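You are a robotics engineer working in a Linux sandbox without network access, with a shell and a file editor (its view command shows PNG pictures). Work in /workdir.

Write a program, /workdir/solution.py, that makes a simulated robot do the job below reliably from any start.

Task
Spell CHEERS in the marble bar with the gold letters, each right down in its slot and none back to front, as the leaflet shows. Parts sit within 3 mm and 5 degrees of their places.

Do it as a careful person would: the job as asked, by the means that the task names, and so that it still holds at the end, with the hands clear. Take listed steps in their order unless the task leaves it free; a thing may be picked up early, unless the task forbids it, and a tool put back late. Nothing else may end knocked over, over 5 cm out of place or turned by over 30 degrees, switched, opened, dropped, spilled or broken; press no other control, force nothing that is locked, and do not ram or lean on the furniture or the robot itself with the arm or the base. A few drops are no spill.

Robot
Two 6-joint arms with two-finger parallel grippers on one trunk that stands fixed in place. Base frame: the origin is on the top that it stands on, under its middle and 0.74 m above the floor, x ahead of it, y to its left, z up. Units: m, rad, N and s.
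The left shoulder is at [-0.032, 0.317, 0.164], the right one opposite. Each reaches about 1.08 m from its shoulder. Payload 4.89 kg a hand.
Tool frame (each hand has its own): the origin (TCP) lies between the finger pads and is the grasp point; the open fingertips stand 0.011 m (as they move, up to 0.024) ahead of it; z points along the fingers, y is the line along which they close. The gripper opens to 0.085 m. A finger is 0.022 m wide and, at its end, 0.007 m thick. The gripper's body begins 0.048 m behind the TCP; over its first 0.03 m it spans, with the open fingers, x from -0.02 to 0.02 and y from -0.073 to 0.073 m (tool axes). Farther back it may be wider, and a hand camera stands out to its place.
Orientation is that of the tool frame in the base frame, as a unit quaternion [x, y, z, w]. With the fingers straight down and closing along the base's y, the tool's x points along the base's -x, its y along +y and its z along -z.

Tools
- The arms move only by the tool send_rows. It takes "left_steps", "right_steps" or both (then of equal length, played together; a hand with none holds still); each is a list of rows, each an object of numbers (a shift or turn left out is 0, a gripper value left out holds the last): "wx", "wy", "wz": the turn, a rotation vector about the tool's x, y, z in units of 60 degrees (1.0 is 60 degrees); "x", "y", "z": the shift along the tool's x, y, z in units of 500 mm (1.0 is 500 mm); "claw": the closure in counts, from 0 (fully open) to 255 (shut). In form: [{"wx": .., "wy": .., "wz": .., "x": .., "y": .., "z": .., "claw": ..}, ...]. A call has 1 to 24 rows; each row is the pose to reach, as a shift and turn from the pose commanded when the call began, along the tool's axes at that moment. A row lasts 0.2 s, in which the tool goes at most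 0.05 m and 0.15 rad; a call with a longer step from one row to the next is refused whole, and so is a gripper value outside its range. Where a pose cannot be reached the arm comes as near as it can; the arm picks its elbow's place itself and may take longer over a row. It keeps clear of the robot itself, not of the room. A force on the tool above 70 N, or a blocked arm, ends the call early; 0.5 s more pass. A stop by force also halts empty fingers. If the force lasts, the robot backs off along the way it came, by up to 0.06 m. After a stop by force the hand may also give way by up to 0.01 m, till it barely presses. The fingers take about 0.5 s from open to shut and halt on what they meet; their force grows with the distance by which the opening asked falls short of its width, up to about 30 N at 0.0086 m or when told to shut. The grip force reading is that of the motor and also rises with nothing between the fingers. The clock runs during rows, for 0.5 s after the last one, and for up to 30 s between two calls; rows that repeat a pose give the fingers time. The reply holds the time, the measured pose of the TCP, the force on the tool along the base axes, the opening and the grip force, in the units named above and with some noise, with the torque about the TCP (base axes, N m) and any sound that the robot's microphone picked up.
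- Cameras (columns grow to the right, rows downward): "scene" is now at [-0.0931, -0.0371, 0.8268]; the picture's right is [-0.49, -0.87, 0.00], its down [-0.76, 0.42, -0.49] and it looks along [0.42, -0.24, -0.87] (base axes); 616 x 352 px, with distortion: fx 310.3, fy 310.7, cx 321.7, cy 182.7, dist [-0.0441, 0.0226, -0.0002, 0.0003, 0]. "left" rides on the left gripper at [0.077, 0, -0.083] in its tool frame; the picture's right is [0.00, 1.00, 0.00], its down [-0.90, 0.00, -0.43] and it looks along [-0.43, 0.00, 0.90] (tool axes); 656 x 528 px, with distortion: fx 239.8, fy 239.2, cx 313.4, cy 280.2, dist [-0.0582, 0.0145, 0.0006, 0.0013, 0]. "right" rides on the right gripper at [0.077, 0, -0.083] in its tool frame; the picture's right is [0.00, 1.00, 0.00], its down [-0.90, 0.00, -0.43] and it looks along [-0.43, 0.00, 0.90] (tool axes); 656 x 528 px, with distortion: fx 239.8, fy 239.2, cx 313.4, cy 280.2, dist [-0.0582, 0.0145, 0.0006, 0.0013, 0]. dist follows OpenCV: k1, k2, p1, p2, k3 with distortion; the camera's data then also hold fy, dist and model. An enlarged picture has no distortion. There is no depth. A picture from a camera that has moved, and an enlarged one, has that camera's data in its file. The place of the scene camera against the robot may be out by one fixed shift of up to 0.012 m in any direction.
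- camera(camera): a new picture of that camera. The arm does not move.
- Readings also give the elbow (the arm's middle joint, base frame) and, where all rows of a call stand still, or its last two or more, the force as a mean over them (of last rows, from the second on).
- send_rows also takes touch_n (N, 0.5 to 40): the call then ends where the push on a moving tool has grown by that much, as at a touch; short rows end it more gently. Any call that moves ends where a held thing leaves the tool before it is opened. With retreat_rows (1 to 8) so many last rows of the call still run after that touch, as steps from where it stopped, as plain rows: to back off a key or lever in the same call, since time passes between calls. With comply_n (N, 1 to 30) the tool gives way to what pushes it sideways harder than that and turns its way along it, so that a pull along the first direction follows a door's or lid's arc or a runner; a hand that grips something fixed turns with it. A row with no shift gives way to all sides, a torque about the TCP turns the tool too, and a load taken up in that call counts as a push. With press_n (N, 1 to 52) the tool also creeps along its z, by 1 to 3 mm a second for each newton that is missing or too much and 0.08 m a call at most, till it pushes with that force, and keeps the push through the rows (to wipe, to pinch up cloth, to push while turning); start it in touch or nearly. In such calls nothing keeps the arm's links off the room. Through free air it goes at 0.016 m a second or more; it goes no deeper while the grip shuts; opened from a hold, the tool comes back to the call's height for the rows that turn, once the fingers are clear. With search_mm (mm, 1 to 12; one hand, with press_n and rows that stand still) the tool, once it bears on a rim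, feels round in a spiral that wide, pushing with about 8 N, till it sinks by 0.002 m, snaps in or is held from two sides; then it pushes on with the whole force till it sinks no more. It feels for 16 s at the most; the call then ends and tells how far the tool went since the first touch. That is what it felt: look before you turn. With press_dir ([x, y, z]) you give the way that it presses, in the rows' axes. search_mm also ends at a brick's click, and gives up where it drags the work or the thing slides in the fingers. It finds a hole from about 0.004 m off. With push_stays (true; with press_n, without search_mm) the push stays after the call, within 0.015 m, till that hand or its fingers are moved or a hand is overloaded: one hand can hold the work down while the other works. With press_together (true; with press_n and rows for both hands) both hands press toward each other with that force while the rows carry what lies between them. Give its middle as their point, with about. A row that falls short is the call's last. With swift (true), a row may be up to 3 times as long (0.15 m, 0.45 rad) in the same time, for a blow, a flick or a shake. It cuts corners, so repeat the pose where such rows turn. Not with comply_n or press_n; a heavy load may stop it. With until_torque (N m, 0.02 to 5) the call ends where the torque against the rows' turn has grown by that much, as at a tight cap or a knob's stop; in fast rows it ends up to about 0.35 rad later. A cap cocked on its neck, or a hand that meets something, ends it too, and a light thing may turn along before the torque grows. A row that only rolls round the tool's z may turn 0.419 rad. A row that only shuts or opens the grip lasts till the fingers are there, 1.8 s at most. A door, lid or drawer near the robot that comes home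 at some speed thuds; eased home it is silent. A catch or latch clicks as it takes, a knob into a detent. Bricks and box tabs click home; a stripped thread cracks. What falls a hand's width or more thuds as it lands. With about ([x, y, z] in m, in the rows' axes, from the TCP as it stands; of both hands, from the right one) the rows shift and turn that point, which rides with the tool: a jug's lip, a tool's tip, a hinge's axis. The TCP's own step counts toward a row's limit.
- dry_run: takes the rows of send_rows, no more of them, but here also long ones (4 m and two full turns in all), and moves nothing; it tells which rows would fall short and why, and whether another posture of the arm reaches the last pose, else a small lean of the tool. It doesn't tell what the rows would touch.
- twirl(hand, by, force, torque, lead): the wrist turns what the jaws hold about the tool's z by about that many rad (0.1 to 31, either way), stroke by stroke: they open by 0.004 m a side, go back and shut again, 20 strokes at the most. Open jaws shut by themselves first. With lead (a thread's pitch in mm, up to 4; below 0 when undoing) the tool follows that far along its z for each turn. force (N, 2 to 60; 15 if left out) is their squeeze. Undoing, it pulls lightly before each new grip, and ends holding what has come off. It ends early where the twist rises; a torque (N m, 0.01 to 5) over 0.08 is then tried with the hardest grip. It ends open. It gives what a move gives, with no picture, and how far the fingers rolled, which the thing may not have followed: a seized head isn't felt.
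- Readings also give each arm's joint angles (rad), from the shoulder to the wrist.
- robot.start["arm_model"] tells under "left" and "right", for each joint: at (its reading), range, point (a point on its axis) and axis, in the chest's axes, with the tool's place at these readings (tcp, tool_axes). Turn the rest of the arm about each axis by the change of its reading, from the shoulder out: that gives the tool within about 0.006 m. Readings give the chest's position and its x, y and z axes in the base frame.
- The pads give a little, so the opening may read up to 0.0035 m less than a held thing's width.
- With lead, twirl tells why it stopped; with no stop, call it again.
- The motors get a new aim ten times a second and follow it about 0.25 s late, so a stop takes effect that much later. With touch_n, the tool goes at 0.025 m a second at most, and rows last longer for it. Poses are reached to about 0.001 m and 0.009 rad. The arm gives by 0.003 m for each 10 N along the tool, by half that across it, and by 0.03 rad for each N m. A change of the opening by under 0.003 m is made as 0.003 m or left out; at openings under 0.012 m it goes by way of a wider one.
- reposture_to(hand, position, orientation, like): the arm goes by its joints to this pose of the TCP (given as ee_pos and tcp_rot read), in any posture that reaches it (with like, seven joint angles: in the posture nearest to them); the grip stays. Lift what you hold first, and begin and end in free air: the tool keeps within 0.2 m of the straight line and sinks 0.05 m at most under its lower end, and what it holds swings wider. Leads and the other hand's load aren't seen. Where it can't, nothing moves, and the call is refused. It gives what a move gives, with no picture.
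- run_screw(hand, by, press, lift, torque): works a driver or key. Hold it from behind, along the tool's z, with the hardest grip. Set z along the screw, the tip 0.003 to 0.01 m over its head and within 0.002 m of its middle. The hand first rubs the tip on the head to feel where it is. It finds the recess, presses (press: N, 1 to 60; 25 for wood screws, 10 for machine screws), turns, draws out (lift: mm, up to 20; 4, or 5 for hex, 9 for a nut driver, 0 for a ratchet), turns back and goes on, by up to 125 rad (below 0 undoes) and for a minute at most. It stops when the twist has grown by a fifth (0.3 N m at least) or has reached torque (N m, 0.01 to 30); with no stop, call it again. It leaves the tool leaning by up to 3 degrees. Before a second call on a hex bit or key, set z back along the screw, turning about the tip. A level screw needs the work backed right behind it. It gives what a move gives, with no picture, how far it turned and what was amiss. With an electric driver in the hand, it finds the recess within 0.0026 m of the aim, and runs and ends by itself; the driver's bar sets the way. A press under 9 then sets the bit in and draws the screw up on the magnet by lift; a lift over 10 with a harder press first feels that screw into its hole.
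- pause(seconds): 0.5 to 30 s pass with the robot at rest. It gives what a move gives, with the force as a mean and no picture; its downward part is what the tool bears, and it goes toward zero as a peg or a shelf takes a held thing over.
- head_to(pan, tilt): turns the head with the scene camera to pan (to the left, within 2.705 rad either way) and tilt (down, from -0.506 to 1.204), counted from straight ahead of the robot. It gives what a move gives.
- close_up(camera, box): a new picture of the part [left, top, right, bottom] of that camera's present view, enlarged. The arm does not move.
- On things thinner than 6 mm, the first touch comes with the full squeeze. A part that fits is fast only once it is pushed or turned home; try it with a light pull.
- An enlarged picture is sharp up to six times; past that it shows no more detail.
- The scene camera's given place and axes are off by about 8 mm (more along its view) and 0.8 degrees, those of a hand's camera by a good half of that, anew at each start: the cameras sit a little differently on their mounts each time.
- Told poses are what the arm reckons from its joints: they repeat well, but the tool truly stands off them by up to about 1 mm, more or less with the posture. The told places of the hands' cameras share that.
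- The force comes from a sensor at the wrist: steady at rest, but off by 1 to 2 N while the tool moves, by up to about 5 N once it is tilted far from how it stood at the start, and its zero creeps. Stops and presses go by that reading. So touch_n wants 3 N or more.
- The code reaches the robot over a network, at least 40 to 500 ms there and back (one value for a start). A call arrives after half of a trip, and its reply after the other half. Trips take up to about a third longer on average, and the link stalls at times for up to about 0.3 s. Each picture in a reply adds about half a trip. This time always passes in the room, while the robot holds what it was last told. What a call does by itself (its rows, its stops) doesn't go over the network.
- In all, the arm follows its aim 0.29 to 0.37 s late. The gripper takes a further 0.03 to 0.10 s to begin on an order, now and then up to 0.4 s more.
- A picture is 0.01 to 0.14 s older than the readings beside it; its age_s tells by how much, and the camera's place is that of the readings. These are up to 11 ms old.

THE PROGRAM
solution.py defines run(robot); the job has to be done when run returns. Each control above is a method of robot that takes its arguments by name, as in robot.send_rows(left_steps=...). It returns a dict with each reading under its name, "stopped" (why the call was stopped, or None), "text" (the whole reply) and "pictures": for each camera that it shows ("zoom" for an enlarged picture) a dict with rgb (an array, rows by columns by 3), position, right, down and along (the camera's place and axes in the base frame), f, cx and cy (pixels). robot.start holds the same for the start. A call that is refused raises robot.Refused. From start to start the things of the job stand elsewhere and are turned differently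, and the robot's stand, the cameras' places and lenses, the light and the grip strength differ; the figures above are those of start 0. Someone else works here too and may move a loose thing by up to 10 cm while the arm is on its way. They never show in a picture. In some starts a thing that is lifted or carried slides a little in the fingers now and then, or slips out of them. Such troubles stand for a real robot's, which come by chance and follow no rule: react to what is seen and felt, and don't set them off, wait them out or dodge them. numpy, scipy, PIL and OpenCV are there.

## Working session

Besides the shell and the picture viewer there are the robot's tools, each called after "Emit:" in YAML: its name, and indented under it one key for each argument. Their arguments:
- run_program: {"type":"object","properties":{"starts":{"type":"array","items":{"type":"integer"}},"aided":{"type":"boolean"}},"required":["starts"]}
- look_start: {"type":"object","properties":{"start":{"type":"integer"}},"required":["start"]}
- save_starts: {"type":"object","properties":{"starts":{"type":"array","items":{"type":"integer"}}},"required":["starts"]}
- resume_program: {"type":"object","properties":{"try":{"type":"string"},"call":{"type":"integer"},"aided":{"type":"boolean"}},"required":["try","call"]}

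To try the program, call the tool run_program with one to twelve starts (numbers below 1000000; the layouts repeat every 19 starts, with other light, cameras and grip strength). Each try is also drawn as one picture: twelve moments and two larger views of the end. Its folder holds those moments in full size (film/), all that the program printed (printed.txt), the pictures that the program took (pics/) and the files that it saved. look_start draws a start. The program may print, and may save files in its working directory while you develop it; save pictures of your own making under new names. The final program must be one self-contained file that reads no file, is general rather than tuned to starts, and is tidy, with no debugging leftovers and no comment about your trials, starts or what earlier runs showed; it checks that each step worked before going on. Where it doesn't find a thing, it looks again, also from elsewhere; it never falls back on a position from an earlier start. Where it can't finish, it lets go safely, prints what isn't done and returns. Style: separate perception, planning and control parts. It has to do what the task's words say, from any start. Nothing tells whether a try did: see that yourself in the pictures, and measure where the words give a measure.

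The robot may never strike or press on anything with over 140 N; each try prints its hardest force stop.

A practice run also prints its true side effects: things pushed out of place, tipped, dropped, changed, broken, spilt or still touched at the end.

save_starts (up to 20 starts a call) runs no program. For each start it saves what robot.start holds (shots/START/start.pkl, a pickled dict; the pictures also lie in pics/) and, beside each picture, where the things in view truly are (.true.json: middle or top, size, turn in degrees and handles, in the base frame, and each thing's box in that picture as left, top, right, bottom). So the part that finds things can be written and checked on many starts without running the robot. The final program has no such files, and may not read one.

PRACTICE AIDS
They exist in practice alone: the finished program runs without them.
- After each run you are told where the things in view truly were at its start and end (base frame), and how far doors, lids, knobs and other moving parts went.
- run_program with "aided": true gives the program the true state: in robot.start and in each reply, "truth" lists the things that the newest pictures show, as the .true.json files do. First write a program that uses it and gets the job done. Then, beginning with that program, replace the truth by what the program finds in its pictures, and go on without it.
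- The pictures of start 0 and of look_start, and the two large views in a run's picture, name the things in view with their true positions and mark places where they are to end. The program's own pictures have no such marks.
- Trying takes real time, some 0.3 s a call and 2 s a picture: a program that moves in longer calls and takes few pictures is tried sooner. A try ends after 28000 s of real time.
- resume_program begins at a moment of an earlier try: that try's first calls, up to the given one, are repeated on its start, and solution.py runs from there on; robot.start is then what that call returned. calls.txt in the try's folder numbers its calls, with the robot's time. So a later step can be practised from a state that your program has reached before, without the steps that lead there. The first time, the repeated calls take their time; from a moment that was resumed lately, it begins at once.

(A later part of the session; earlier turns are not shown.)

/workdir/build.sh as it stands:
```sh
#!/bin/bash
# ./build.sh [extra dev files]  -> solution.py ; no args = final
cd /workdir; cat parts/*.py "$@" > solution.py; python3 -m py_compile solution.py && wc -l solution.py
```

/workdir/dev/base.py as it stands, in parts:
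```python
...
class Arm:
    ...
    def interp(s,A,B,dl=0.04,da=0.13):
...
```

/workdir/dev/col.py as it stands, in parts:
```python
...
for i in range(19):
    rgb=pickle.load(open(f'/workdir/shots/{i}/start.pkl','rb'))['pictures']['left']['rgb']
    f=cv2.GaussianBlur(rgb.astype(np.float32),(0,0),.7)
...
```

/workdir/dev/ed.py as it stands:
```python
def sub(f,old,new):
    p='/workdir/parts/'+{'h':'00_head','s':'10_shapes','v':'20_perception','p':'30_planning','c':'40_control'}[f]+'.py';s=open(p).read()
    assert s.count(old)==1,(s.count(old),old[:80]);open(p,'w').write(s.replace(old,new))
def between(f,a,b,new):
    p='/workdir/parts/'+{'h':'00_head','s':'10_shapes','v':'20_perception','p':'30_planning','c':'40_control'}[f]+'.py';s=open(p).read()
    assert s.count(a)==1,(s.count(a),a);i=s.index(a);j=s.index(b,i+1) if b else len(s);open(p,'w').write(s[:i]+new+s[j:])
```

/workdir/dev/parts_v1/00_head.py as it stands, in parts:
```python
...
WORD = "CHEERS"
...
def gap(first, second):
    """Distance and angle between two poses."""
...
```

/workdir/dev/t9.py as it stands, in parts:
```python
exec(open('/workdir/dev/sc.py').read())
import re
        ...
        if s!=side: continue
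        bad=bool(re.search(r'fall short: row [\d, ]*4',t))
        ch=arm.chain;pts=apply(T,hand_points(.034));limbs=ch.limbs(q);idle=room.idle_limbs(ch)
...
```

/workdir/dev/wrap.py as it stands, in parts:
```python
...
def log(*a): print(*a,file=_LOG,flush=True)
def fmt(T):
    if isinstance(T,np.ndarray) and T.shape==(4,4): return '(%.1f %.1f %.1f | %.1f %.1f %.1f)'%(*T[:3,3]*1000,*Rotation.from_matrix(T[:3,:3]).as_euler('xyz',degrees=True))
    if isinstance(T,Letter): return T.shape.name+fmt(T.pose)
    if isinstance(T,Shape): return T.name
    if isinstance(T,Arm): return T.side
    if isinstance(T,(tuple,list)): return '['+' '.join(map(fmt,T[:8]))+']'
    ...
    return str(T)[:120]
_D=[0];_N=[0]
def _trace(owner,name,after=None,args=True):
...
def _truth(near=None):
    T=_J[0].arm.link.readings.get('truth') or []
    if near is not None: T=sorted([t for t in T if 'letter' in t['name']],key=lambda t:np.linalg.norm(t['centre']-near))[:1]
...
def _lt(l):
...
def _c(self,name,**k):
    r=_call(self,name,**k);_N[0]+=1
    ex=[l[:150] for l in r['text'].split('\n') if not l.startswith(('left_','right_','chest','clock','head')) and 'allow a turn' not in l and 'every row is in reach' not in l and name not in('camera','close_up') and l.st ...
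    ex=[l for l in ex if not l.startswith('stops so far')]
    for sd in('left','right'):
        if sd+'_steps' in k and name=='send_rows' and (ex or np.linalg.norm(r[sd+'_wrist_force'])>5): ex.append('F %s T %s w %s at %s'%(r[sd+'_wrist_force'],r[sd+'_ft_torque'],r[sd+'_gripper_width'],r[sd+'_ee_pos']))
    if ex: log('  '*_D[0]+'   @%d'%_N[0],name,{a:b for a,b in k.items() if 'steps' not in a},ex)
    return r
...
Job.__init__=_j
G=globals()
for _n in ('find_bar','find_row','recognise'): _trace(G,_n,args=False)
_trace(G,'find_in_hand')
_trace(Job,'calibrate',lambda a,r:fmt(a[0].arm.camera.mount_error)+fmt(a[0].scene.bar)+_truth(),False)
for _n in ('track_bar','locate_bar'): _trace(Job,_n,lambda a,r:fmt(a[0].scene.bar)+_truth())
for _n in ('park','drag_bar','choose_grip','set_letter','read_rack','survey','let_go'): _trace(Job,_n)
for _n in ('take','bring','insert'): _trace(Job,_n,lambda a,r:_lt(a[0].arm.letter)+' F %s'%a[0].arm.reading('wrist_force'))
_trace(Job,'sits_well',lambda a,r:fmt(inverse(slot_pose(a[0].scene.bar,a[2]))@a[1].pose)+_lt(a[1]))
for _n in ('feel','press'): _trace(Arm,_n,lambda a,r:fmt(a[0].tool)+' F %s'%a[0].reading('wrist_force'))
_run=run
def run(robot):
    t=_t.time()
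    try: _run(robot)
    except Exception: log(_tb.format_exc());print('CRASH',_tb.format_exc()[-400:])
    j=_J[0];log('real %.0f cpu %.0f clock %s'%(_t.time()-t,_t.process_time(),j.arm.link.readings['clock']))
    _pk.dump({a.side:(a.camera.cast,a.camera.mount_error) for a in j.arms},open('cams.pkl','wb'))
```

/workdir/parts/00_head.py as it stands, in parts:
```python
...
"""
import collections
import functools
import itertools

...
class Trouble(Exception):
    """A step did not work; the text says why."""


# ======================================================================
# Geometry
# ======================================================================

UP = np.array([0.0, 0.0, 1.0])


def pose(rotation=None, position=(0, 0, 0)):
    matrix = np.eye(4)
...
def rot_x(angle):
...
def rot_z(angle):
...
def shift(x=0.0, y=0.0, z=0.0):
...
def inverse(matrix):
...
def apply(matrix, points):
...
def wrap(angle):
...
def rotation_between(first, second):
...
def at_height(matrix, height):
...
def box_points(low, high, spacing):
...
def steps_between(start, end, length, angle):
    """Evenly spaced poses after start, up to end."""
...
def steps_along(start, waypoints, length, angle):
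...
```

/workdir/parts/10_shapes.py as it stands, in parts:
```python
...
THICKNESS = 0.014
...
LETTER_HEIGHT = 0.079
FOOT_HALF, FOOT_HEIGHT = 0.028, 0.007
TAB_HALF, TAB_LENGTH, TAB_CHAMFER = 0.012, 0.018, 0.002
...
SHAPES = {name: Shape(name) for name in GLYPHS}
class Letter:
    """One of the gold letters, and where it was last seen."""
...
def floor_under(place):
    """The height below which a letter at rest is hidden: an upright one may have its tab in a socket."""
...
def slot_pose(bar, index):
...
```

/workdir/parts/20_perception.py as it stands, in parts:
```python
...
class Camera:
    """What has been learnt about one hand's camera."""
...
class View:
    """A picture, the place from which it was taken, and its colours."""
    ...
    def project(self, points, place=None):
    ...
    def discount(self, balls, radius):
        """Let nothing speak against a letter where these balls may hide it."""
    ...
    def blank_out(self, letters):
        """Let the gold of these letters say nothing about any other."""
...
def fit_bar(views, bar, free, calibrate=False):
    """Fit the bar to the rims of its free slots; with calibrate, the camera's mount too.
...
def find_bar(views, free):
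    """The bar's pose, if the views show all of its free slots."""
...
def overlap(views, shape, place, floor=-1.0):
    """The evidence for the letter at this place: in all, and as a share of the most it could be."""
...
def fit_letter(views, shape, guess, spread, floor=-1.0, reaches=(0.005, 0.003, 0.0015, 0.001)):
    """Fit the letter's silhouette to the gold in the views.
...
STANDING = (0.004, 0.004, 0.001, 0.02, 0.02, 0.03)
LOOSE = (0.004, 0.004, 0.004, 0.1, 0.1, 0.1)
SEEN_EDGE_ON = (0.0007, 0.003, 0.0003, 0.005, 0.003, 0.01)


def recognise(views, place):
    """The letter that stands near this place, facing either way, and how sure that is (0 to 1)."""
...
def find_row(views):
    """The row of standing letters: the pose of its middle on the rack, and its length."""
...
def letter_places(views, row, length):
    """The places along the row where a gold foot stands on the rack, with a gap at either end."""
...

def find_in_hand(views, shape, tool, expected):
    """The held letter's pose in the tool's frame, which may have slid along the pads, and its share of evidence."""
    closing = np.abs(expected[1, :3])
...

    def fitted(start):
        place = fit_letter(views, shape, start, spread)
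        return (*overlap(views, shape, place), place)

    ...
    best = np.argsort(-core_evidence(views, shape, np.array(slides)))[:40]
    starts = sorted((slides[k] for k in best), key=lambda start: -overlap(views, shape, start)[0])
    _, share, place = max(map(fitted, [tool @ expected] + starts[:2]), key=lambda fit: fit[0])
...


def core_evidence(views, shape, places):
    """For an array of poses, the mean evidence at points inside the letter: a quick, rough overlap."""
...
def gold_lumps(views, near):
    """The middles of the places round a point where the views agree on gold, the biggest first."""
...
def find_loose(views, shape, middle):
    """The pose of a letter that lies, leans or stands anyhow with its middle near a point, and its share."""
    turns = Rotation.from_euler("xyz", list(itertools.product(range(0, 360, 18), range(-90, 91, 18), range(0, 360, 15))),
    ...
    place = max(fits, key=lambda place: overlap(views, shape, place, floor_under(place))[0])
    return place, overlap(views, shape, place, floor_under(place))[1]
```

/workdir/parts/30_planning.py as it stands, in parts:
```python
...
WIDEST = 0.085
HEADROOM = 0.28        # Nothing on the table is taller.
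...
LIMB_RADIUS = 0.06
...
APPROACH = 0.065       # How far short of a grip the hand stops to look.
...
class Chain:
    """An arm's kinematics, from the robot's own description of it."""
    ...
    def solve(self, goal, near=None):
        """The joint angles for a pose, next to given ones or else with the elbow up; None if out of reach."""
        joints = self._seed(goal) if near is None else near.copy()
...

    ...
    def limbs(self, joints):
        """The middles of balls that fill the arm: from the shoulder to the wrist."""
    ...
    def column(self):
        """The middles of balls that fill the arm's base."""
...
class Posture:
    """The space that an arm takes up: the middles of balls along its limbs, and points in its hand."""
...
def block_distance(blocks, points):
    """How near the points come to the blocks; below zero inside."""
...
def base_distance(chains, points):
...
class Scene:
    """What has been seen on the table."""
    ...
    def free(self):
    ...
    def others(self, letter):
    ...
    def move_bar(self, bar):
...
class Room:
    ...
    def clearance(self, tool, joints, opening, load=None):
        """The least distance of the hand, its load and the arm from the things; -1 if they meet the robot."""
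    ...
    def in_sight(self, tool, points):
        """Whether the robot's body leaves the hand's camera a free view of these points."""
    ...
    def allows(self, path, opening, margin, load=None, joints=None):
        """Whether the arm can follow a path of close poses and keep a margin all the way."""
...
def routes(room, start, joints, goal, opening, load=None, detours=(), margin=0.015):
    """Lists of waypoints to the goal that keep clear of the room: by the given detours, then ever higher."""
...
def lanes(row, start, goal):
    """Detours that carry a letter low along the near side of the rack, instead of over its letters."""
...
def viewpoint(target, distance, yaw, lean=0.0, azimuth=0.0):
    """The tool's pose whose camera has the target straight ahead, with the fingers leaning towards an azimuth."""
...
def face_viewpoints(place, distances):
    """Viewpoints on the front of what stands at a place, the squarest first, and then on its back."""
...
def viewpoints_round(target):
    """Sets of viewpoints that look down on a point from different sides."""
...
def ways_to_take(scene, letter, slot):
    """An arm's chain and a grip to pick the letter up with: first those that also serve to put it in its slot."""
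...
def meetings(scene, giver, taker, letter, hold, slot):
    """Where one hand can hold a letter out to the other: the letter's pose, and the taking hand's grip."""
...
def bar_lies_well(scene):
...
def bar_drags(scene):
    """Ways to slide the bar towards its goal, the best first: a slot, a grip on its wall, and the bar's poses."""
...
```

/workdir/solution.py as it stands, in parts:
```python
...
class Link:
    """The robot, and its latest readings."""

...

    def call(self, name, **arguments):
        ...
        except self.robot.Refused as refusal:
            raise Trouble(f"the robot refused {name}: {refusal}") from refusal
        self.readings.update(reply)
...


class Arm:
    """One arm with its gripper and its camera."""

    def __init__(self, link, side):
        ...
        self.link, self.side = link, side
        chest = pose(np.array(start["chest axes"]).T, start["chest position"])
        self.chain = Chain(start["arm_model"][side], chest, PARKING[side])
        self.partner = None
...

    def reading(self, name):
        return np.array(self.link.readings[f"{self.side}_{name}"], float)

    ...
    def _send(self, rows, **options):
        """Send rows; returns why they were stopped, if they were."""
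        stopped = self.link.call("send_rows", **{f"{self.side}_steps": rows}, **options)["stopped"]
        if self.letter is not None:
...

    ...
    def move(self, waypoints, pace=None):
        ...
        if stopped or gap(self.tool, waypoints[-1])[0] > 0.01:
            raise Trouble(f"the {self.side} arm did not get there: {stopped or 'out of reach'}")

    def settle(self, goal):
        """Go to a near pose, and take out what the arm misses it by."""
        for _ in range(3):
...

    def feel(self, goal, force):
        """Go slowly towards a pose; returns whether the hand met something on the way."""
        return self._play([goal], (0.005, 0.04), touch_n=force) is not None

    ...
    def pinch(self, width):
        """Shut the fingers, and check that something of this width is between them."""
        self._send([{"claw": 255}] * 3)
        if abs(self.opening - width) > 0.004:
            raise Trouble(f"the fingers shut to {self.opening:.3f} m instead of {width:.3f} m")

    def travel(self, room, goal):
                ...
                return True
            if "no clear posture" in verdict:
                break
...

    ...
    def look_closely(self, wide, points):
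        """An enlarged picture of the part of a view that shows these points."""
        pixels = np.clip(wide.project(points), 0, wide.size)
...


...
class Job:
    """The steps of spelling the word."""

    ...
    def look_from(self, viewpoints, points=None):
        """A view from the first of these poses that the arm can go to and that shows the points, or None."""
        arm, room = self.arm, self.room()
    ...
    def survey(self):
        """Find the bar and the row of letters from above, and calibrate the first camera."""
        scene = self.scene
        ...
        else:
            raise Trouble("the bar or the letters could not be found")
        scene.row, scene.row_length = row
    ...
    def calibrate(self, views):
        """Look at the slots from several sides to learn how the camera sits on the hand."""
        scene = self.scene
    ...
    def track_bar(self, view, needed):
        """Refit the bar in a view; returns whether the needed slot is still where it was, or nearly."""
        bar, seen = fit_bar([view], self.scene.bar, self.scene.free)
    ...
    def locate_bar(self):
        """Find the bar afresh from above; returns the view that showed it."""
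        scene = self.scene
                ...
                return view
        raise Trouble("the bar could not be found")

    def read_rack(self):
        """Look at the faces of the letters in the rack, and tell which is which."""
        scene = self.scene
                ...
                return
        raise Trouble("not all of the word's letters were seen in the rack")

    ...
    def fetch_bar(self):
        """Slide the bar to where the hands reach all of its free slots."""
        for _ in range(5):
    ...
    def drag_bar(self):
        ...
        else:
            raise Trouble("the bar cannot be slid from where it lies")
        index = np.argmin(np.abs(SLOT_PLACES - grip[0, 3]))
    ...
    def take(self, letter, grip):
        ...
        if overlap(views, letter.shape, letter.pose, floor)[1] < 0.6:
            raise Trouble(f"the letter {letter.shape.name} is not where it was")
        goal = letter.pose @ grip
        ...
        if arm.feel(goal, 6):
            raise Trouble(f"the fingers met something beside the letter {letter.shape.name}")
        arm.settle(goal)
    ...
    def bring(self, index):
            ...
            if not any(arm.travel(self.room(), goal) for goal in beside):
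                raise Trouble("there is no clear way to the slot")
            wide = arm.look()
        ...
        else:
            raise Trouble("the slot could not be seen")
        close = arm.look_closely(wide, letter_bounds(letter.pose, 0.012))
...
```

```bash
cd /workdir && cat > parts/40_control.py <<'EOF'


# ======================================================================
# Control
# ======================================================================

FREE, CARRYING, GENTLE = (0.04, 0.13), (0.025, 0.1), (0.008, 0.04)  # The most that a row shifts and turns.
PARKING = {"left": 0.0, "right": -2.75}  # The way that an idle arm faces.
SLIDE = 0.025                # The room that is left for a carried letter to slide down in the fingers.
HOVER = TAB_LENGTH + 0.015   # The height over its slot at which a letter is lined up.
ATTEMPTS = 6


class Link:
    """The robot, and its latest readings."""

    def __init__(self, robot):
        self.robot = robot
        self.readings = dict(robot.start)

    def call(self, name, **arguments):
        try:
            reply = getattr(self.robot, name)(**arguments)
        except self.robot.Refused as refusal:
            raise Trouble(f"the robot refused {name}: {refusal}") from refusal
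        self.readings.update(reply)
        return reply


def claw_row(opening):
    return {"claw": round(np.interp(opening, (0, 0.018, 0.0356, 0.0525, WIDEST), (255, 200, 150, 100, 0)))}


class Arm:
    """One arm with its gripper and its camera."""

    def __init__(self, link, side):
        start = link.robot.start
        self.link, self.side = link, side
        chest = pose(np.array(start["chest axes"]).T, start["chest position"])
        self.chain = Chain(start["arm_model"][side], chest, PARKING[side])
        self.partner = None
        self.camera = Camera(start["pictures"][side])
        self.shut = False
        self.letter = None  # What it holds,
        self.hold = None    # and that letter's pose in the tool's frame.

    def reading(self, name):
        return np.array(self.link.readings[f"{self.side}_{name}"], float)

    @property
    def tool(self):
        return pose(Rotation.from_quat(self.reading("tcp_rot")).as_matrix(), self.reading("ee_pos"))

    @property
    def joints(self):
        return self.reading("joint angles")[self.chain.used]

    @property
    def opening(self):
        return float(self.reading("gripper_width"))

    @property
    def posture(self):
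        return Posture(self.chain, self.joints, self.tool, self.opening)

    def load(self, slide=SLIDE):
        """Points on the held letter in the tool's frame, as it is and as it may slide."""
        if self.letter is None:
            return None
        skin = apply(self.hold, self.letter.shape.skin)
        return np.vstack([skin, skin[::2] + (0, 0, slide)])

    def follow_letter(self):
        """Keep the held letter's pose up to date, and notice if it is gone."""
        letter = self.letter
        if letter is None:
            return
        letter.pose = self.tool @ self.hold
        if self.opening < THICKNESS / 2:
            self.letter = None
            letter.pose = pose(None, letter.middle * (1, 1, 0)) @ pose(rot_x(np.pi / 2))
            raise Trouble(f"the letter {letter.shape.name} slipped out of the fingers")

    def _rows(self, poses):
        tool, vector, rows = self.tool, np.zeros(3), []
        for place in poses:
            short = rotation_between(tool, place)
            long = short * (1 - 2 * np.pi / max(np.linalg.norm(short), 1e-9))
            vector = min(short, long, key=lambda way: np.linalg.norm(way - vector))
            row = np.r_[apply(inverse(tool), place[:3, 3]) / 0.5, vector / (np.pi / 3)]
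            rows.append(dict(zip(("x", "y", "z", "wx", "wy", "wz"), map(float, row))))
        return rows

    def _send(self, rows, **options):
        """Send rows; returns why they were stopped, if they were."""
        stopped = self.link.call("send_rows", **{f"{self.side}_steps": rows}, **options)["stopped"]
        self.follow_letter()
        self.partner.follow_letter()
        return stopped

    def _play(self, waypoints, pace, **options):
        steps = steps_along(self.tool, waypoints, *pace) + waypoints[-1:]
        for first in range(0, len(steps), 24):
            stopped = self._send(self._rows(steps[first:first + 24]), **options)
            if stopped:
                return stopped
        return None

    def move(self, waypoints, pace=None):
        stopped = self._play(waypoints, pace or (FREE if self.letter is None else CARRYING))
        if stopped or gap(self.tool, waypoints[-1])[0] > 0.01:
            raise Trouble(f"the {self.side} arm did not get there: {stopped or 'out of reach'}")

    def settle(self, goal):
        """Go to a near pose, and take out what the arm misses it by."""
        for _ in range(3):
            distance, angle = gap(self.tool, goal)
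            if distance < 0.0003 and angle < 0.004:
                return
            self.move([goal], (0.015, 0.06))

    def feel(self, goal, force):
        """Go slowly towards a pose; returns whether the hand met something on the way."""
        return self._play([goal], (0.005, 0.04), touch_n=force) is not None

    def press_down(self, force):
        """Push down, and give way to the sides."""
        down = [float(part) for part in -self.tool[2, :3]]
        self._send([{"x": 0.0}] * 8, press_n=force, press_dir=down, comply_n=2)

    def open_to(self, opening):
        """Open the fingers; a grip is eased first, so that they do not spring apart."""
        ease = [claw_row(self.opening - 0.001)] * 2 if self.shut else []
        self.letter, self.shut = None, False
        self._send(ease + [claw_row(opening)] * 2)

    def pinch(self, width):
        """Shut the fingers, and check that something of this width is between them."""
        self.shut = True
        self._send([claw_row(0)] * 3)
        if abs(self.opening - width) > 0.004:
            raise Trouble(f"the fingers shut to {self.opening:.3f} m instead of {width:.3f} m")

    def withdraw(self):
        self.move([self.tool @ shift(z=-APPROACH)], (0.015, 0.06))

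    def travel(self, room, goal, detours=(), onward=()):
        """Go to a pose by a clear way that the robot allows, as it does the onward poses; returns whether it went."""
        ways = routes(room, self.tool, self.joints, goal, self.opening, self.load(), detours)
        for waypoints in itertools.islice(ways, 6):
            rows = self._rows([*waypoints, *onward])
            verdict = self.link.call("dry_run", **{f"{self.side}_steps": rows})["text"]
            if "fall short" not in verdict:
                self.move(waypoints)
                return True
            if "no clear posture" in verdict:
                break
        return False

    def _view(self, picture):
        view = View(picture, self.camera)
        view.discount(np.vstack([self.posture.limbs[:25], self.partner.posture.limbs[:-2],
                                 self.chain.column(), self.partner.chain.column()]), LIMB_RADIUS + 0.015)
        return view

    def look(self):
        return self._view(self.link.call("camera", camera=self.side)["pictures"][self.side])

    def look_closely(self, wide, points):
        """An enlarged picture of the part of a view that shows these points."""
        pixels = np.clip(wide.project(points), 0, wide.size)
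        low, high = pixels.min(axis=0), pixels.max(axis=0)
        half = np.clip(((high - low) / wide.size).max() * 0.55, 1 / 12, 1 / 2) * wide.size
        middle = np.clip((low + high) / 2, half, wide.size - half)
        box = [int(value) for value in np.r_[middle - half, middle + half]]
        view = self._view(self.link.call("close_up", camera=self.side, box=box)["pictures"]["zoom"])
        view.correction = wide.correction
        return view


def letter_bounds(place, margin):
    half = np.array([FOOT_HALF, THICKNESS / 2]) + margin
    return apply(place, box_points((*-half, -TAB_LENGTH - margin), (*half, LETTER_HEIGHT + margin), 1.0))


class Job:
    """The steps of spelling the word."""

    def __init__(self, robot):
        link = Link(robot)
        self.arms = [Arm(link, side) for side in ("left", "right")]
        self.arms[0].partner, self.arms[1].partner = self.arms[::-1]
        self.scene = Scene([arm.chain for arm in self.arms])

    # ------------------------------------------------------------ the arms

    def room(self, arm):
        return self.scene.room(arm.chain, arm.partner.posture, without=arm.letter)

    def park(self, arm):
        goal = arm.chain.parked.tool
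        if gap(arm.tool, goal)[0] > 0.02 and not arm.travel(self.room(arm), goal):
            raise Trouble(f"the {arm.side} arm has no clear way to its parking place")

    def use(self, arm):
        """Get an arm ready to work alone."""
        self.park(arm.partner)
        if not arm.camera.calibrated:
            self.calibrate(arm, [])

    def look_from(self, arm, viewpoints, points=None):
        """A view from the first of these poses that the arm can go to and that shows the points, or None."""
        room = self.room(arm)
        for goal in viewpoints:
            if (room.allows([goal], arm.opening, 0.012, arm.load())
                    and (points is None or room.in_sight(goal, points)) and arm.travel(room, goal)):
                return arm.look()
        return None

    def put_down(self, arm):
        """Lower the held letter to the table, between the bar and the rack, and let it go there."""
        scene = self.scene
        along, across, _ = apply(inverse(scene.row), arm.letter.middle)
        above = shift(z=0.02 - apply(arm.tool, arm.load())[:, 2].min()) @ arm.tool
        for x in sorted(np.linspace(-0.5, 0.1, 7) * scene.row_length, key=lambda x: abs(x - along)):
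            if arm.travel(self.room(arm), shift(*scene.row[:3, :3] @ (x - along, -0.065 - across, 0)) @ above):
                break
        arm.feel(shift(z=-0.01 - apply(arm.tool, arm.load())[:, 2].min()) @ arm.tool, 5)
        arm.open_to(arm.opening + 0.012)
        arm.withdraw()

    def back_off(self):
        """After a mishap, let go of everything safely and draw the hands back."""
        for arm in sorted(self.arms, key=lambda arm: arm.letter is not None):
            with reported():
                if arm.letter is not None:
                    self.put_down(arm)
            with reported():
                if arm.shut and arm.letter is None:
                    arm.open_to(max(arm.opening + 0.005, 0.02))
                if self.room(arm).clearance(arm.tool, arm.joints, arm.opening) < 0.01:
                    arm.withdraw()

    # ---------------------------------------------------------- the survey

    def survey(self):
        """Find the bar and the row of letters from above, and calibrate the first camera."""
        scene, arm = self.scene, self.arms[0]
        for hand in self.arms:
            hand.move([at_height(hand.tool, max(hand.tool[2, 3], HEADROOM + 0.05))])
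        self.park(arm.partner)
        views, row = [], None
        for x, y in ((0.33, -0.25), (0.17, -0.25), (0.25, 0.05), (0.25, -0.38), (0.45, 0.0), (0.45, -0.3)):
            views += filter(None, [self.look_from(arm, [viewpoint(np.array([x, y, 0]), HEADROOM + 0.13, 0)])])
            scene.bar, row = (find_bar(views, scene.free), find_row(views)) if views else (None, None)
            if scene.bar is not None and row is not None:
                break
        else:
            raise Trouble("the bar or the letters could not be found")
        scene.row, scene.row_length = row
        views = self.calibrate(arm, views)
        scene.row, scene.row_length = find_row(views) or row

    def calibrate(self, arm, views):
        """Look at the slots from several sides to learn how the camera sits on the hand."""
        scene = self.scene
        for attempt in range(3):
            if attempt or not views:
                views = [self.locate_bar(arm)]
            targets = [slot_pose(scene.bar, index)[:3, 3] for index in sorted(scene.free, key=lambda k: abs(k - 2.4))]
            for yaw, lean in ((1.4, 0.0), (0.0, 0.45), (-1.4, 0.0)):
                views += filter(None, [self.look_from(arm, (viewpoint(target, distance, yaw, lean)
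                                                            for distance in (0.24, 0.3) for target in targets))])
            scene.bar, _ = fit_bar(views, scene.bar, scene.free, calibrate=True)
            if len(views) > 2 and all(max(fit_bar([view], scene.bar, scene.free)[1].values()) > 0.7 for view in views):
                arm.camera.calibrated = True
                return views
            arm.camera.mount_error = np.eye(4)
        raise Trouble(f"the {arm.side} camera could not be calibrated")

    def read_rack(self):
        """Look at the faces of the letters in the rack, and tell which is which."""
        scene = self.scene
        views = []
        for arm, shares in zip(self.arms, ((-0.33, 0, 0.33), (0.36, 0.15, -0.2))):
            self.use(arm)
            for share in shares:
                part = scene.row @ shift(x=share * scene.row_length)
                points = apply(part, box_points((-0.1, 0, 0), (0.1, 0, LETTER_HEIGHT), 0.1))
                wide = self.look_from(arm, face_viewpoints(part, (0.27, 0.36)), points)
                if wide is not None:
                    views += [wide, arm.look_closely(wide, points)]
            places = letter_places(views, scene.row, scene.row_length) if views else []
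            read = [recognise(views, place) for place in places]
            names = [letter.shape.name for letter, share, lead in read if share > 0.6 and lead > 0.04]
            if all(names.count(name) >= WORD.count(name) for name in WORD):
                scene.letters = [letter for letter, _, _ in read]
                return
        raise Trouble("not all of the word's letters were seen in the rack")

    # ------------------------------------------------------------- the bar

    def track_bar(self, view, needed):
        """Refit the bar in a view; returns whether the needed slot is still where it was, or nearly."""
        bar, seen = fit_bar([view], self.scene.bar, self.scene.free)
        if seen[needed] < 0.5:
            return False
        self.scene.move_bar(bar)
        return True

    def locate_bar(self, arm):
        """Find the bar afresh from above; returns the view that showed it."""
        scene = self.scene
        middle = (slot_pose(scene.bar, scene.free[0]) + slot_pose(scene.bar, scene.free[-1]))[:3, 3] / 2
        for offset in ((0.03, 0, 0), (0.1, 0.1, 0), (0, -0.1, 0), (0.12, -0.1, 0), (0, 0.12, 0)):
            view = self.look_from(arm, (viewpoint(middle + offset, distance, yaw)
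                                        for distance in (0.32, 0.4) for yaw in (0, 0.8, -0.8)))
            bar = view and find_bar([view], scene.free)
            if bar is not None:
                scene.move_bar(bar)
                return view
        raise Trouble("the bar could not be found")

    def fetch_bar(self):
        """Slide the bar to where the hands reach all of its free slots."""
        for _ in range(5):
            if bar_lies_well(self.scene):
                return
            self.locate_bar(self.drag_bar())

    def drag_bar(self):
        """Pinch the wall between a slot and the bar's side, and draw the bar along the table; returns the arm."""
        scene = self.scene
        for arm, (index, grip, poses) in itertools.product(self.arms, bar_drags(scene)):
            path = [place @ grip.pose for place in [poses[0] @ shift(z=APPROACH), *poses]]
            if arm.letter is None and scene.room(arm.chain, with_bar=False).allows(path, grip.opening, 0.003):
                self.use(arm)
                arm.open_to(grip.opening)
                if arm.travel(self.room(arm), path[0], onward=path[1:2]):
                    break
        else:
            raise Trouble("the bar cannot be slid from where it lies")
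        if not self.track_bar(arm.look(), index):
            return arm
        goal = scene.bar @ grip.pose
        arm.settle(shift(z=0.012) @ goal)
        arm.feel(goal, 6)
        if arm.tool[2, 3] < goal[2, 3] + 0.0025:
            arm.pinch(grip.width)
            arm.move([place @ inverse(poses[0]) @ arm.tool for place in poses[1:]], GENTLE)
            scene.move_bar(poses[-1])
            arm.open_to(grip.opening)
        arm.withdraw()
        return arm

    # ------------------------------------------------- picking a letter up

    def find(self, letter):
        """Look for a letter that is no longer where it was: first round its last place, then along the rack."""
        scene = self.scene
        lane = [apply(scene.row, (share * scene.row_length, -0.08, 0)) for share in (0, -0.45, 0.45)]
        for target in np.array([letter.middle, *lane]) * (1, 1, 0):
            arm = min(self.arms, key=lambda arm: abs(np.linalg.norm(arm.chain.base - target) - 0.45))
            self.use(arm)
            points = box_points(target - (0.03, 0.03, 0), target + (0.03, 0.03, 0), 0.06)
            views = list(filter(None, (self.look_from(arm, side, points) for side in viewpoints_round(target))))
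            bar = find_bar(views, scene.free)
            if bar is not None:
                scene.move_bar(bar)
            views = [view.blank_out(scene.others(letter)) for view in views]
            for middle in gold_lumps(views, target)[:3] if len(views) > 1 else []:
                place, share = find_loose(views, letter.shape, middle)
                if share > 0.7:
                    letter.pose = place
                    return
        raise Trouble(f"the letter {letter.shape.name} could not be found")

    def approach(self, arm, letter, grip):
        """Bring the open hand before a grip on the letter; returns whether there was a way."""
        goal = letter.pose @ grip.pose
        arm.open_to(grip.opening)
        return arm.travel(self.room(arm), goal @ shift(z=-APPROACH), onward=[goal])

    def close_on(self, arm, letter, grip):
        """Look at the letter from before the grip, then go in and pinch it."""
        floor = floor_under(letter.pose)
        views = [arm.look().blank_out(self.scene.others(letter))]
        letter.pose = fit_letter(views, letter.shape, letter.pose, SEEN_EDGE_ON if grip.width == THICKNESS else LYING, floor)
        if overlap(views, letter.shape, letter.pose, floor)[1] < 0.6:
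            raise Trouble(f"the letter {letter.shape.name} is not where it was")
        goal = letter.pose @ grip.pose
        arm.settle(goal @ shift(z=-0.05))
        if not arm.feel(goal, 6):
            arm.settle(goal)
        elif gap(arm.tool, goal)[0] > 0.004:
            raise Trouble(f"the fingers met something beside the letter {letter.shape.name}")
        arm.pinch(grip.width)

    def pick_up(self, letter, index):
        """Get the letter into a hand that holds it by its faces and can reach its slot; returns that arm."""
        slot = slot_pose(self.scene.bar, index)
        for chain, grip in ways_to_take(self.scene, letter, slot):
            arm = self.arms[self.scene.chains.index(chain)]
            self.use(arm)
            if self.approach(arm, letter, grip):
                break
        else:
            raise Trouble(f"no hand can get at the letter {letter.shape.name}")
        self.close_on(arm, letter, grip)
        arm.letter, arm.hold = letter, inverse(arm.tool) @ letter.pose
        arm.move([shift(z=0.024) @ arm.tool], GENTLE)
        arm.move([shift(z=0.028) @ arm.tool])
        return arm if grip.width == THICKNESS else self.hand_over(arm, slot)

    def hand_over(self, giver, slot):
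        """Hold a letter that is pinched by its edges out to the other hand; returns that arm."""
        letter, taker = giver.letter, giver.partner
        self.measure_hold(giver, [giver.look()])
        for place, grip in itertools.islice(meetings(self.scene, giver.chain, taker.chain, letter, giver.hold, slot), 8):
            if giver.travel(self.room(giver), place @ inverse(giver.hold)):
                self.measure_hold(giver, [giver.look()])
                if self.approach(taker, letter, grip):
                    break
        else:
            raise Trouble("the hands found no way to meet")
        self.close_on(taker, letter, grip)
        hold = inverse(grip.pose)
        giver.open_to(giver.opening + 0.012)
        taker.letter, taker.hold = letter, hold
        giver.withdraw()
        self.park(giver)
        return taker

    # ------------------------------------------------- putting a letter in

    def measure_hold(self, arm, views, floor=-1.0):
        letter = arm.letter
        views = [view.blank_out(self.scene.others(letter)) for view in views]
        hold, share = find_in_hand(views, letter.shape, arm.tool, arm.hold, floor)
        if share < 0.6:
            raise Trouble(f"the letter {letter.shape.name} could not be made out in the fingers")
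        arm.hold, letter.pose = hold, arm.tool @ hold

    def bring(self, arm, index):
        """Carry the letter to beside its slot, and measure both there; returns the other hand's view of them."""
        scene = self.scene
        for _ in range(3):
            slot = slot_pose(scene.bar, index)
            beside = [slot @ shift(y=y, z=z) @ inverse(arm.hold) for y, z in ((0.052, 0.045), (-0.052, 0.045), (0.04, 0.14))]
            if not any(arm.travel(self.room(arm), goal, lanes(scene.row, arm.tool, goal)) for goal in beside):
                raise Trouble("there is no clear way to the slot")
            own = arm.look()
            if self.track_bar(own, index):
                break
            self.locate_bar(arm)
            self.fetch_bar()
            self.use(arm)
        else:
            raise Trouble("the slot could not be seen")
        points = np.vstack([letter_bounds(place, 0)[::2] for place in (arm.letter.pose, slot)])
        watch = self.look_from(arm.partner, face_viewpoints(slot @ pose(rot_z(np.pi)), (0.42, 0.48, 0.36)), points)
        if watch is None:
            raise Trouble("the other hand cannot see the slot")
        self.measure_hold(arm, [arm.look_closely(own, letter_bounds(arm.letter.pose, 0.012)),
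                                arm.partner.look_closely(watch, letter_bounds(arm.letter.pose, 0.025))])
        return watch

    def look_at_slot(self, watcher, watch, index):
        slot = slot_pose(self.scene.bar, index)
        return watcher.look_closely(watch, np.vstack([letter_bounds(slot @ shift(z=z), 0.008) for z in (0.008, HOVER)]))

    def line_up(self, arm, watch, index):
        """Hold the letter upright just over its slot; returns whether the other hand's camera finds it so."""
        scene = self.scene
        slot = slot_pose(scene.bar, index)
        aside = apply(inverse(slot), arm.letter.pose[:3, 3])[1]
        upright, over = (slot @ shift(y=y, z=HOVER) @ inverse(arm.hold) for y in (aside, 0))
        if not self.room(arm).allows(steps_between(upright, over, 0.01, 0.1), arm.opening, 0.0, arm.load(0), arm.joints):
            raise Trouble(f"there is no room to put the letter {arm.letter.shape.name} in as it is held")
        arm.move([upright])
        if arm.feel(over, 6):
            arm.move([upright @ shift(z=-0.02)], GENTLE)
        view = self.look_at_slot(arm.partner, watch, index)
        bar, seen = fit_bar([view], scene.bar, [index])
        if seen[index] > 0.4:  # Both hands are to take the slot for one and the same point.
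            view.correction = watch.correction = shift(*(slot - slot_pose(bar, index))[:3, 3]) @ watch.correction
        self.measure_hold(arm, [view])
        distance, angle = gap(arm.letter.pose, slot @ shift(z=HOVER))
        return distance < 0.006 and angle < 0.06

    def lower(self, arm, watch, index):
        """Lower the lined-up letter into its slot; returns whether it went right down, or else draws it out again."""
        slot = slot_pose(self.scene.bar, index)
        arm.settle(slot @ shift(z=TAB_LENGTH + 0.005) @ inverse(arm.hold))
        arm.feel(slot @ shift(z=-0.004) @ inverse(arm.hold), 5)
        if arm.letter.pose[2, 3] > slot[2, 3] + 0.0015:
            arm.press_down(8)
        self.measure_hold(arm, [self.look_at_slot(arm.partner, watch, index)], slot[2, 3])
        distance, angle = gap(arm.letter.pose, slot)
        if distance < 0.004 and angle < 0.07:
            return True
        arm.move([shift(z=slot[2, 3] + HOVER - arm.letter.pose[2, 3]) @ arm.tool], GENTLE)
        return False

    def put_in(self, arm, index):
        """Put the held letter into its slot, let go, and check how it sits."""
        letter = arm.letter
        watch = self.bring(arm, index)
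        if not any(self.line_up(arm, watch, index) and self.lower(arm, watch, index) for _ in range(ATTEMPTS)):
            raise Trouble(f"the letter {letter.shape.name} would not go into its slot")
        arm.open_to(THICKNESS + 0.016)
        arm.withdraw()
        slot = slot_pose(self.scene.bar, index)
        seen, share, _ = recognise([self.look_at_slot(arm.partner, watch, index)], slot)
        distance, angle = gap(seen.pose, slot)
        if seen.shape is not letter.shape or share < 0.7 or distance > 0.0025 or angle > 0.06:
            raise Trouble(f"the letter {letter.shape.name} does not sit well")
        letter.pose = slot
        self.scene.spelt[index] = letter

    # ------------------------------------------------------------ the word

    def set_letter(self, index):
        """Put the right letter into a slot; after a mishap, look for it and try again."""
        scene = self.scene
        spare = [letter for letter in scene.letters if letter not in scene.spelt.values()]
        letter = min((letter for letter in spare if letter.shape.name == WORD[index]),
                     key=lambda letter: gap(letter.pose, slot_pose(scene.bar, index))[0])
        for attempt in range(ATTEMPTS):
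            if attempt:
                self.back_off()
                self.find(letter)
            with reported():
                self.fetch_bar()
                return self.put_in(self.pick_up(letter, index), index)

    def spell(self):
        self.survey()
        self.fetch_bar()
        self.read_rack()
        for arm in self.arms:
            self.use(arm)
        for index in range(len(WORD)):
            with reported():
                self.set_letter(index)
            if index not in self.scene.spelt:
                self.back_off()

    def finish(self):
        """Leave the hands empty and clear, and say what is not done."""
        self.back_off()
        for arm in sorted(self.arms, key=lambda arm: -arm.tool[2, 3]):
            with reported():
                self.park(arm)
        for index in self.scene.free:
            print(f"Not done: the letter {WORD[index]} is not in slot {index + 1}.")


def run(robot):
    job = Job(robot)
    with reported():
        job.spell()
    job.finish()
EOF
python3 - <<'EOF'
exec(open('dev/ed.py').read())
sub('h',"import collections\n","import collections\nimport contextlib\n")
sub('h','''    """A step did not work; the text says why."""
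''','''    """A step did not work; the text says why."""


@contextlib.contextmanager
def reported():
    """Say what went wrong in a block, and go on after it."""
    try:
        yield
    except Trouble as trouble:
        print(f"Trouble: {trouble}.")
''')
sub('v','''LOOSE = (0.004, 0.004, 0.004, 0.1, 0.1, 0.1)
''','''LOOSE = (0.004, 0.004, 0.004, 0.1, 0.1, 0.1)
LYING = (0.002, 0.0005, 0.002, 0.01, 0.03, 0.01)
''')
sub('v','''def find_in_hand(views, shape, tool, expected):''','''def find_in_hand(views, shape, tool, expected, floor):''')
sub('v','''        place = fit_letter(views, shape, start, spread)
        return (*overlap(views, shape, place), place)''','''        place = fit_letter(views, shape, start, spread, floor)
        return (*overlap(views, shape, place, floor), place)''')
sub('v','''key=lambda start: -overlap(views, shape, start)[0])''','''key=lambda start: -overlap(views, shape, start, floor)[0])''')
sub('v','''    return place, overlap(views, shape, place, floor_under(place))[1]
''','''    return place, core_evidence(views, shape, place[None])[0]
''')
sub('v','''near a point, and its share."""''','''near a point, and how well it fits."""''')
sub('c','''                place, share = find_loose(views, letter.shape, middle)
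                if share > 0.7:''','''                place, evidence = find_loose(views, letter.shape, middle)
                if evidence > 0.5:''')
s=open('dev/wrap.py').read()
a=s.index("G=globals()");b=s.index("_run=run")
s=s[:a]+'''G=globals()
for _n in ('find_bar','find_row','recognise','gold_lumps','find_loose','find_in_hand'): _trace(G,_n,args=False)
_trace(Job,'calibrate',lambda a,r:fmt(a[1].camera.mount_error)+fmt(a[0].scene.bar)+_truth(),False)
for _n in ('track_bar','locate_bar'): _trace(Job,_n,lambda a,r:fmt(a[0].scene.bar)+_truth())
for _n in ('drag_bar','set_letter','read_rack','survey','back_off','put_down','approach','hand_over','pick_up','put_in'): _trace(Job,_n)
_trace(Job,'find',lambda a,r:_lt(a[1]),False)
_trace(Job,'close_on',lambda a,r:_lt(a[2]),False)
for _n in ('bring','line_up','lower'): _trace(Job,_n,lambda a,r:_lt(a[1].letter)+(fmt(a[2].correction[:3,3]*1000) if len(a)>3 else fmt(a[1].partner.tool)),False)
for _n in ('feel','press_down'): _trace(Arm,_n,lambda a,r:fmt(a[0].tool)+' F %s'%a[0].reading('wrist_force'))
_mv=Arm.move
def _m(self,w,pace=None):
    if self.letter is not None and len(w)>1: log('  '*_D[0]+'   carry #%d'%_N[0],' '.join('%.0f,%.0f,%.0f'%tuple(p[:3,3]*1000) for p in [self.tool]+w))
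    return _mv(self,w,pace)
Arm.move=_m
_print=print
def print(*a,**k):
    _print(*a,**k)
    if 'file' not in k: _print('PRINT #%d'%_N[0],*a,file=_LOG,flush=True)
'''+s[b:]
s=s.replace("_J[0].arm.link","_J[0].arms[0].link").replace("j.arm.link","j.arms[0].link").replace("    if isinstance(T,Shape)","    if isinstance(T,Grip): return 'G%.0f'%(T.width*1000)+fmt(T.pose)\n    if isinstance(T,Shape)")
open('dev/wrap.py','w').write(s)
EOF
./build.sh dev/wrap.py
cat > dev/sc.py <<'EOF'
exec(open('/workdir/dev/lib.py').read())
st=pickle.load(open('/workdir/shots/12/start.pkl','rb'))
class R: start=st
j=Job(R());sc=j.scene;LC,RC=sc.chains
NAME={LC:'left',RC:'right'}
ORDER=[6,7,0,4,2,1]
def setup(y0=-.024,bar=(.1487,-.0868,-89.2),done=0):
    sc.bar=pose(rot_z(np.radians(bar[2])),(*bar[:2],.028));sc.row=pose(rot_z(-np.pi/2),(.29,y0-3.5*.076,.024));sc.row_length=.592
    sc.letters=[Letter(SHAPES[n],pose(rot_z(np.pi/2 if k in(1,4) else -np.pi/2),(.29,y0-.076*k,.024))) for k,n in enumerate('ESRTEOCH')];sc.spelt={}
    for k in range(done): sc.spelt[k]=sc.letters[ORDER[k]];sc.spelt[k].pose=slot_pose(sc.bar,k)
    return sc.letters[ORDER[done]]
def why(room,tool,opening,load=None,joints=None):
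    joints=room.chain.solve(tool,joints)
    if joints is None: return 'noIK'
    own,other=Posture(room.chain,joints,tool,opening),room.other
    points=own.hand if load is None else np.vstack([own.hand,apply(tool,load)])
    return 'base %.3f limbs %.3f self %.3f oh %.3f pts %.3f floor %.3f limbs %.3f hands %.3f'%(base_distance(sc.chains,points)+.005,cdist(own.limbs,other.limbs).min()-.13,cdist(own.hand[::3],np.vstack([own.limbs[:13],other.limbs])).min()-.087,cdist(other.hand[::3],own.limbs).min()-.087,block_distance(room.blocks,points),points[:,2].min(),block_distance(room.blocks,own.limbs)-.06,cdist(points[::3],other.hand[::3]).min()-.01)
EOF
cat > dev/t8.py <<'EOF'
exec(open('/workdir/dev/sc.py').read())
for y0,bar in ((-.024,(.1487,-.0868,-89.2)),(-.074,(.1607,-.0893,-86.3))):
  for ix in range(6):
    L=setup(y0,bar,ix);slot=slot_pose(sc.bar,ix);t=time.time()
    ch,g=next(ways_to_take(sc,L,slot));room=sc.room(ch,without=L);hold=inverse(g.pose)
    start=shift(z=.052)@L.pose@g.pose;goal=slot@shift(y=.052,z=.045)@g.pose
    skin=apply(hold,L.shape.skin);load=np.vstack([skin,skin[::2]+(0,0,SLIDE)])
    w=next(routes(room,start,ch.solve(start),goal,.014,load,lanes(sc.row,start,goal)),None)
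    print(L.shape.name,NAME[ch],fmt(g.pose),w and ' '.join('%.0f,%.0f,%.0f'%tuple(p[:3,3]*1000) for p in [w[0],w[-2]]),'%.1fs'%(time.time()-t))
    L.pose=goal@hold;oc=sc.chains[1-sc.chains.index(ch)];r2=sc.room(oc,Posture(ch,ch.solve(goal),goal,.014));t=time.time()
    pts=np.vstack([letter_bounds(p,0)[::2] for p in (L.pose,slot)])
    for k,v in enumerate(face_viewpoints(slot@pose(rot_z(np.pi)),(.42,.48,.36))):
        if r2.allows([v],.03,.012) and r2.in_sight(v,pts):
            w=next(routes(r2,oc.parked.tool,oc.solve(oc.parked.tool),v,.03),None)
            if w: print('   watch',k,fmt(v),len(w),'%.1fs'%(time.time()-t));break
    else: print('   NO WATCH')
EOF
python3 dev/t8.py
```

```text
1699 solution.py
C right (-12.0 0.0 56.0 | 180.0 0.0 -0.0) 256,-468,152 256,91,152 0.1s
   watch 0 (348.7 81.0 348.3 | 180.0 48.7 0.8) 10 0.0s
H right (-12.0 0.0 56.0 | 180.0 0.0 -0.0) 256,-544,152 256,25,152 0.1s
   watch 0 (349.7 15.0 348.3 | 180.0 48.7 0.8) 9 0.0s
E right (0.0 0.0 56.0 | 180.0 0.0 -0.0) 230,-24,132 230,-53,132 0.0s
   watch 0 (350.6 -51.0 348.3 | 180.0 48.7 0.8) 9 0.0s
E right (0.0 0.0 56.0 | 180.0 0.0 -0.0) 245,-328,132 245,-119,132 0.1s
   watch 0 (351.5 -117.0 348.3 | 180.0 48.7 0.8) 9 0.0s
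R right (0.0 0.0 56.0 | 180.0 0.0 -0.0) 230,-176,132 230,-185,132 0.0s
   watch 0 (352.4 -183.0 348.3 | 180.0 48.7 0.8) 9 0.0s
S left (0.0 0.0 56.0 | 180.0 0.0 -0.0) 230,-100,132 230,-251,132 0.1s
   NO WATCH
C right (-12.0 0.0 56.0 | 180.0 17.2 0.0) 290,-518,262 201,91,262 0.3s
   watch 0 (352.0 88.4 348.3 | 180.0 48.7 3.7) 10 0.0s
H right (-12.0 0.0 56.0 | 180.0 0.0 -0.0) 256,-594,152 256,25,152 0.1s
   watch 0 (356.3 22.6 348.3 | 180.0 48.7 3.7) 9 0.0s
E right (0.0 0.0 56.0 | 180.0 0.0 -0.0) 230,-74,132 230,-53,132 0.0s
   watch 0 (360.5 -43.3 348.3 | 180.0 48.7 3.7) 9 0.0s
E right (0.0 0.0 56.0 | 180.0 0.0 -0.0) 290,-378,262 215,-119,262 0.2s
   watch 0 (364.8 -109.2 348.3 | 180.0 48.7 3.7) 9 0.0s
R right (0.0 0.0 56.0 | 180.0 0.0 -0.0) 230,-226,132 230,-185,132 0.0s
   watch 12 (359.5 -125.5 348.3 | 180.0 48.7 18.0) 9 0.1s
S left (0.0 0.0 56.0 | 180.0 0.0 -0.0) 230,-150,132 230,-251,132 0.1s
   NO WATCH
```

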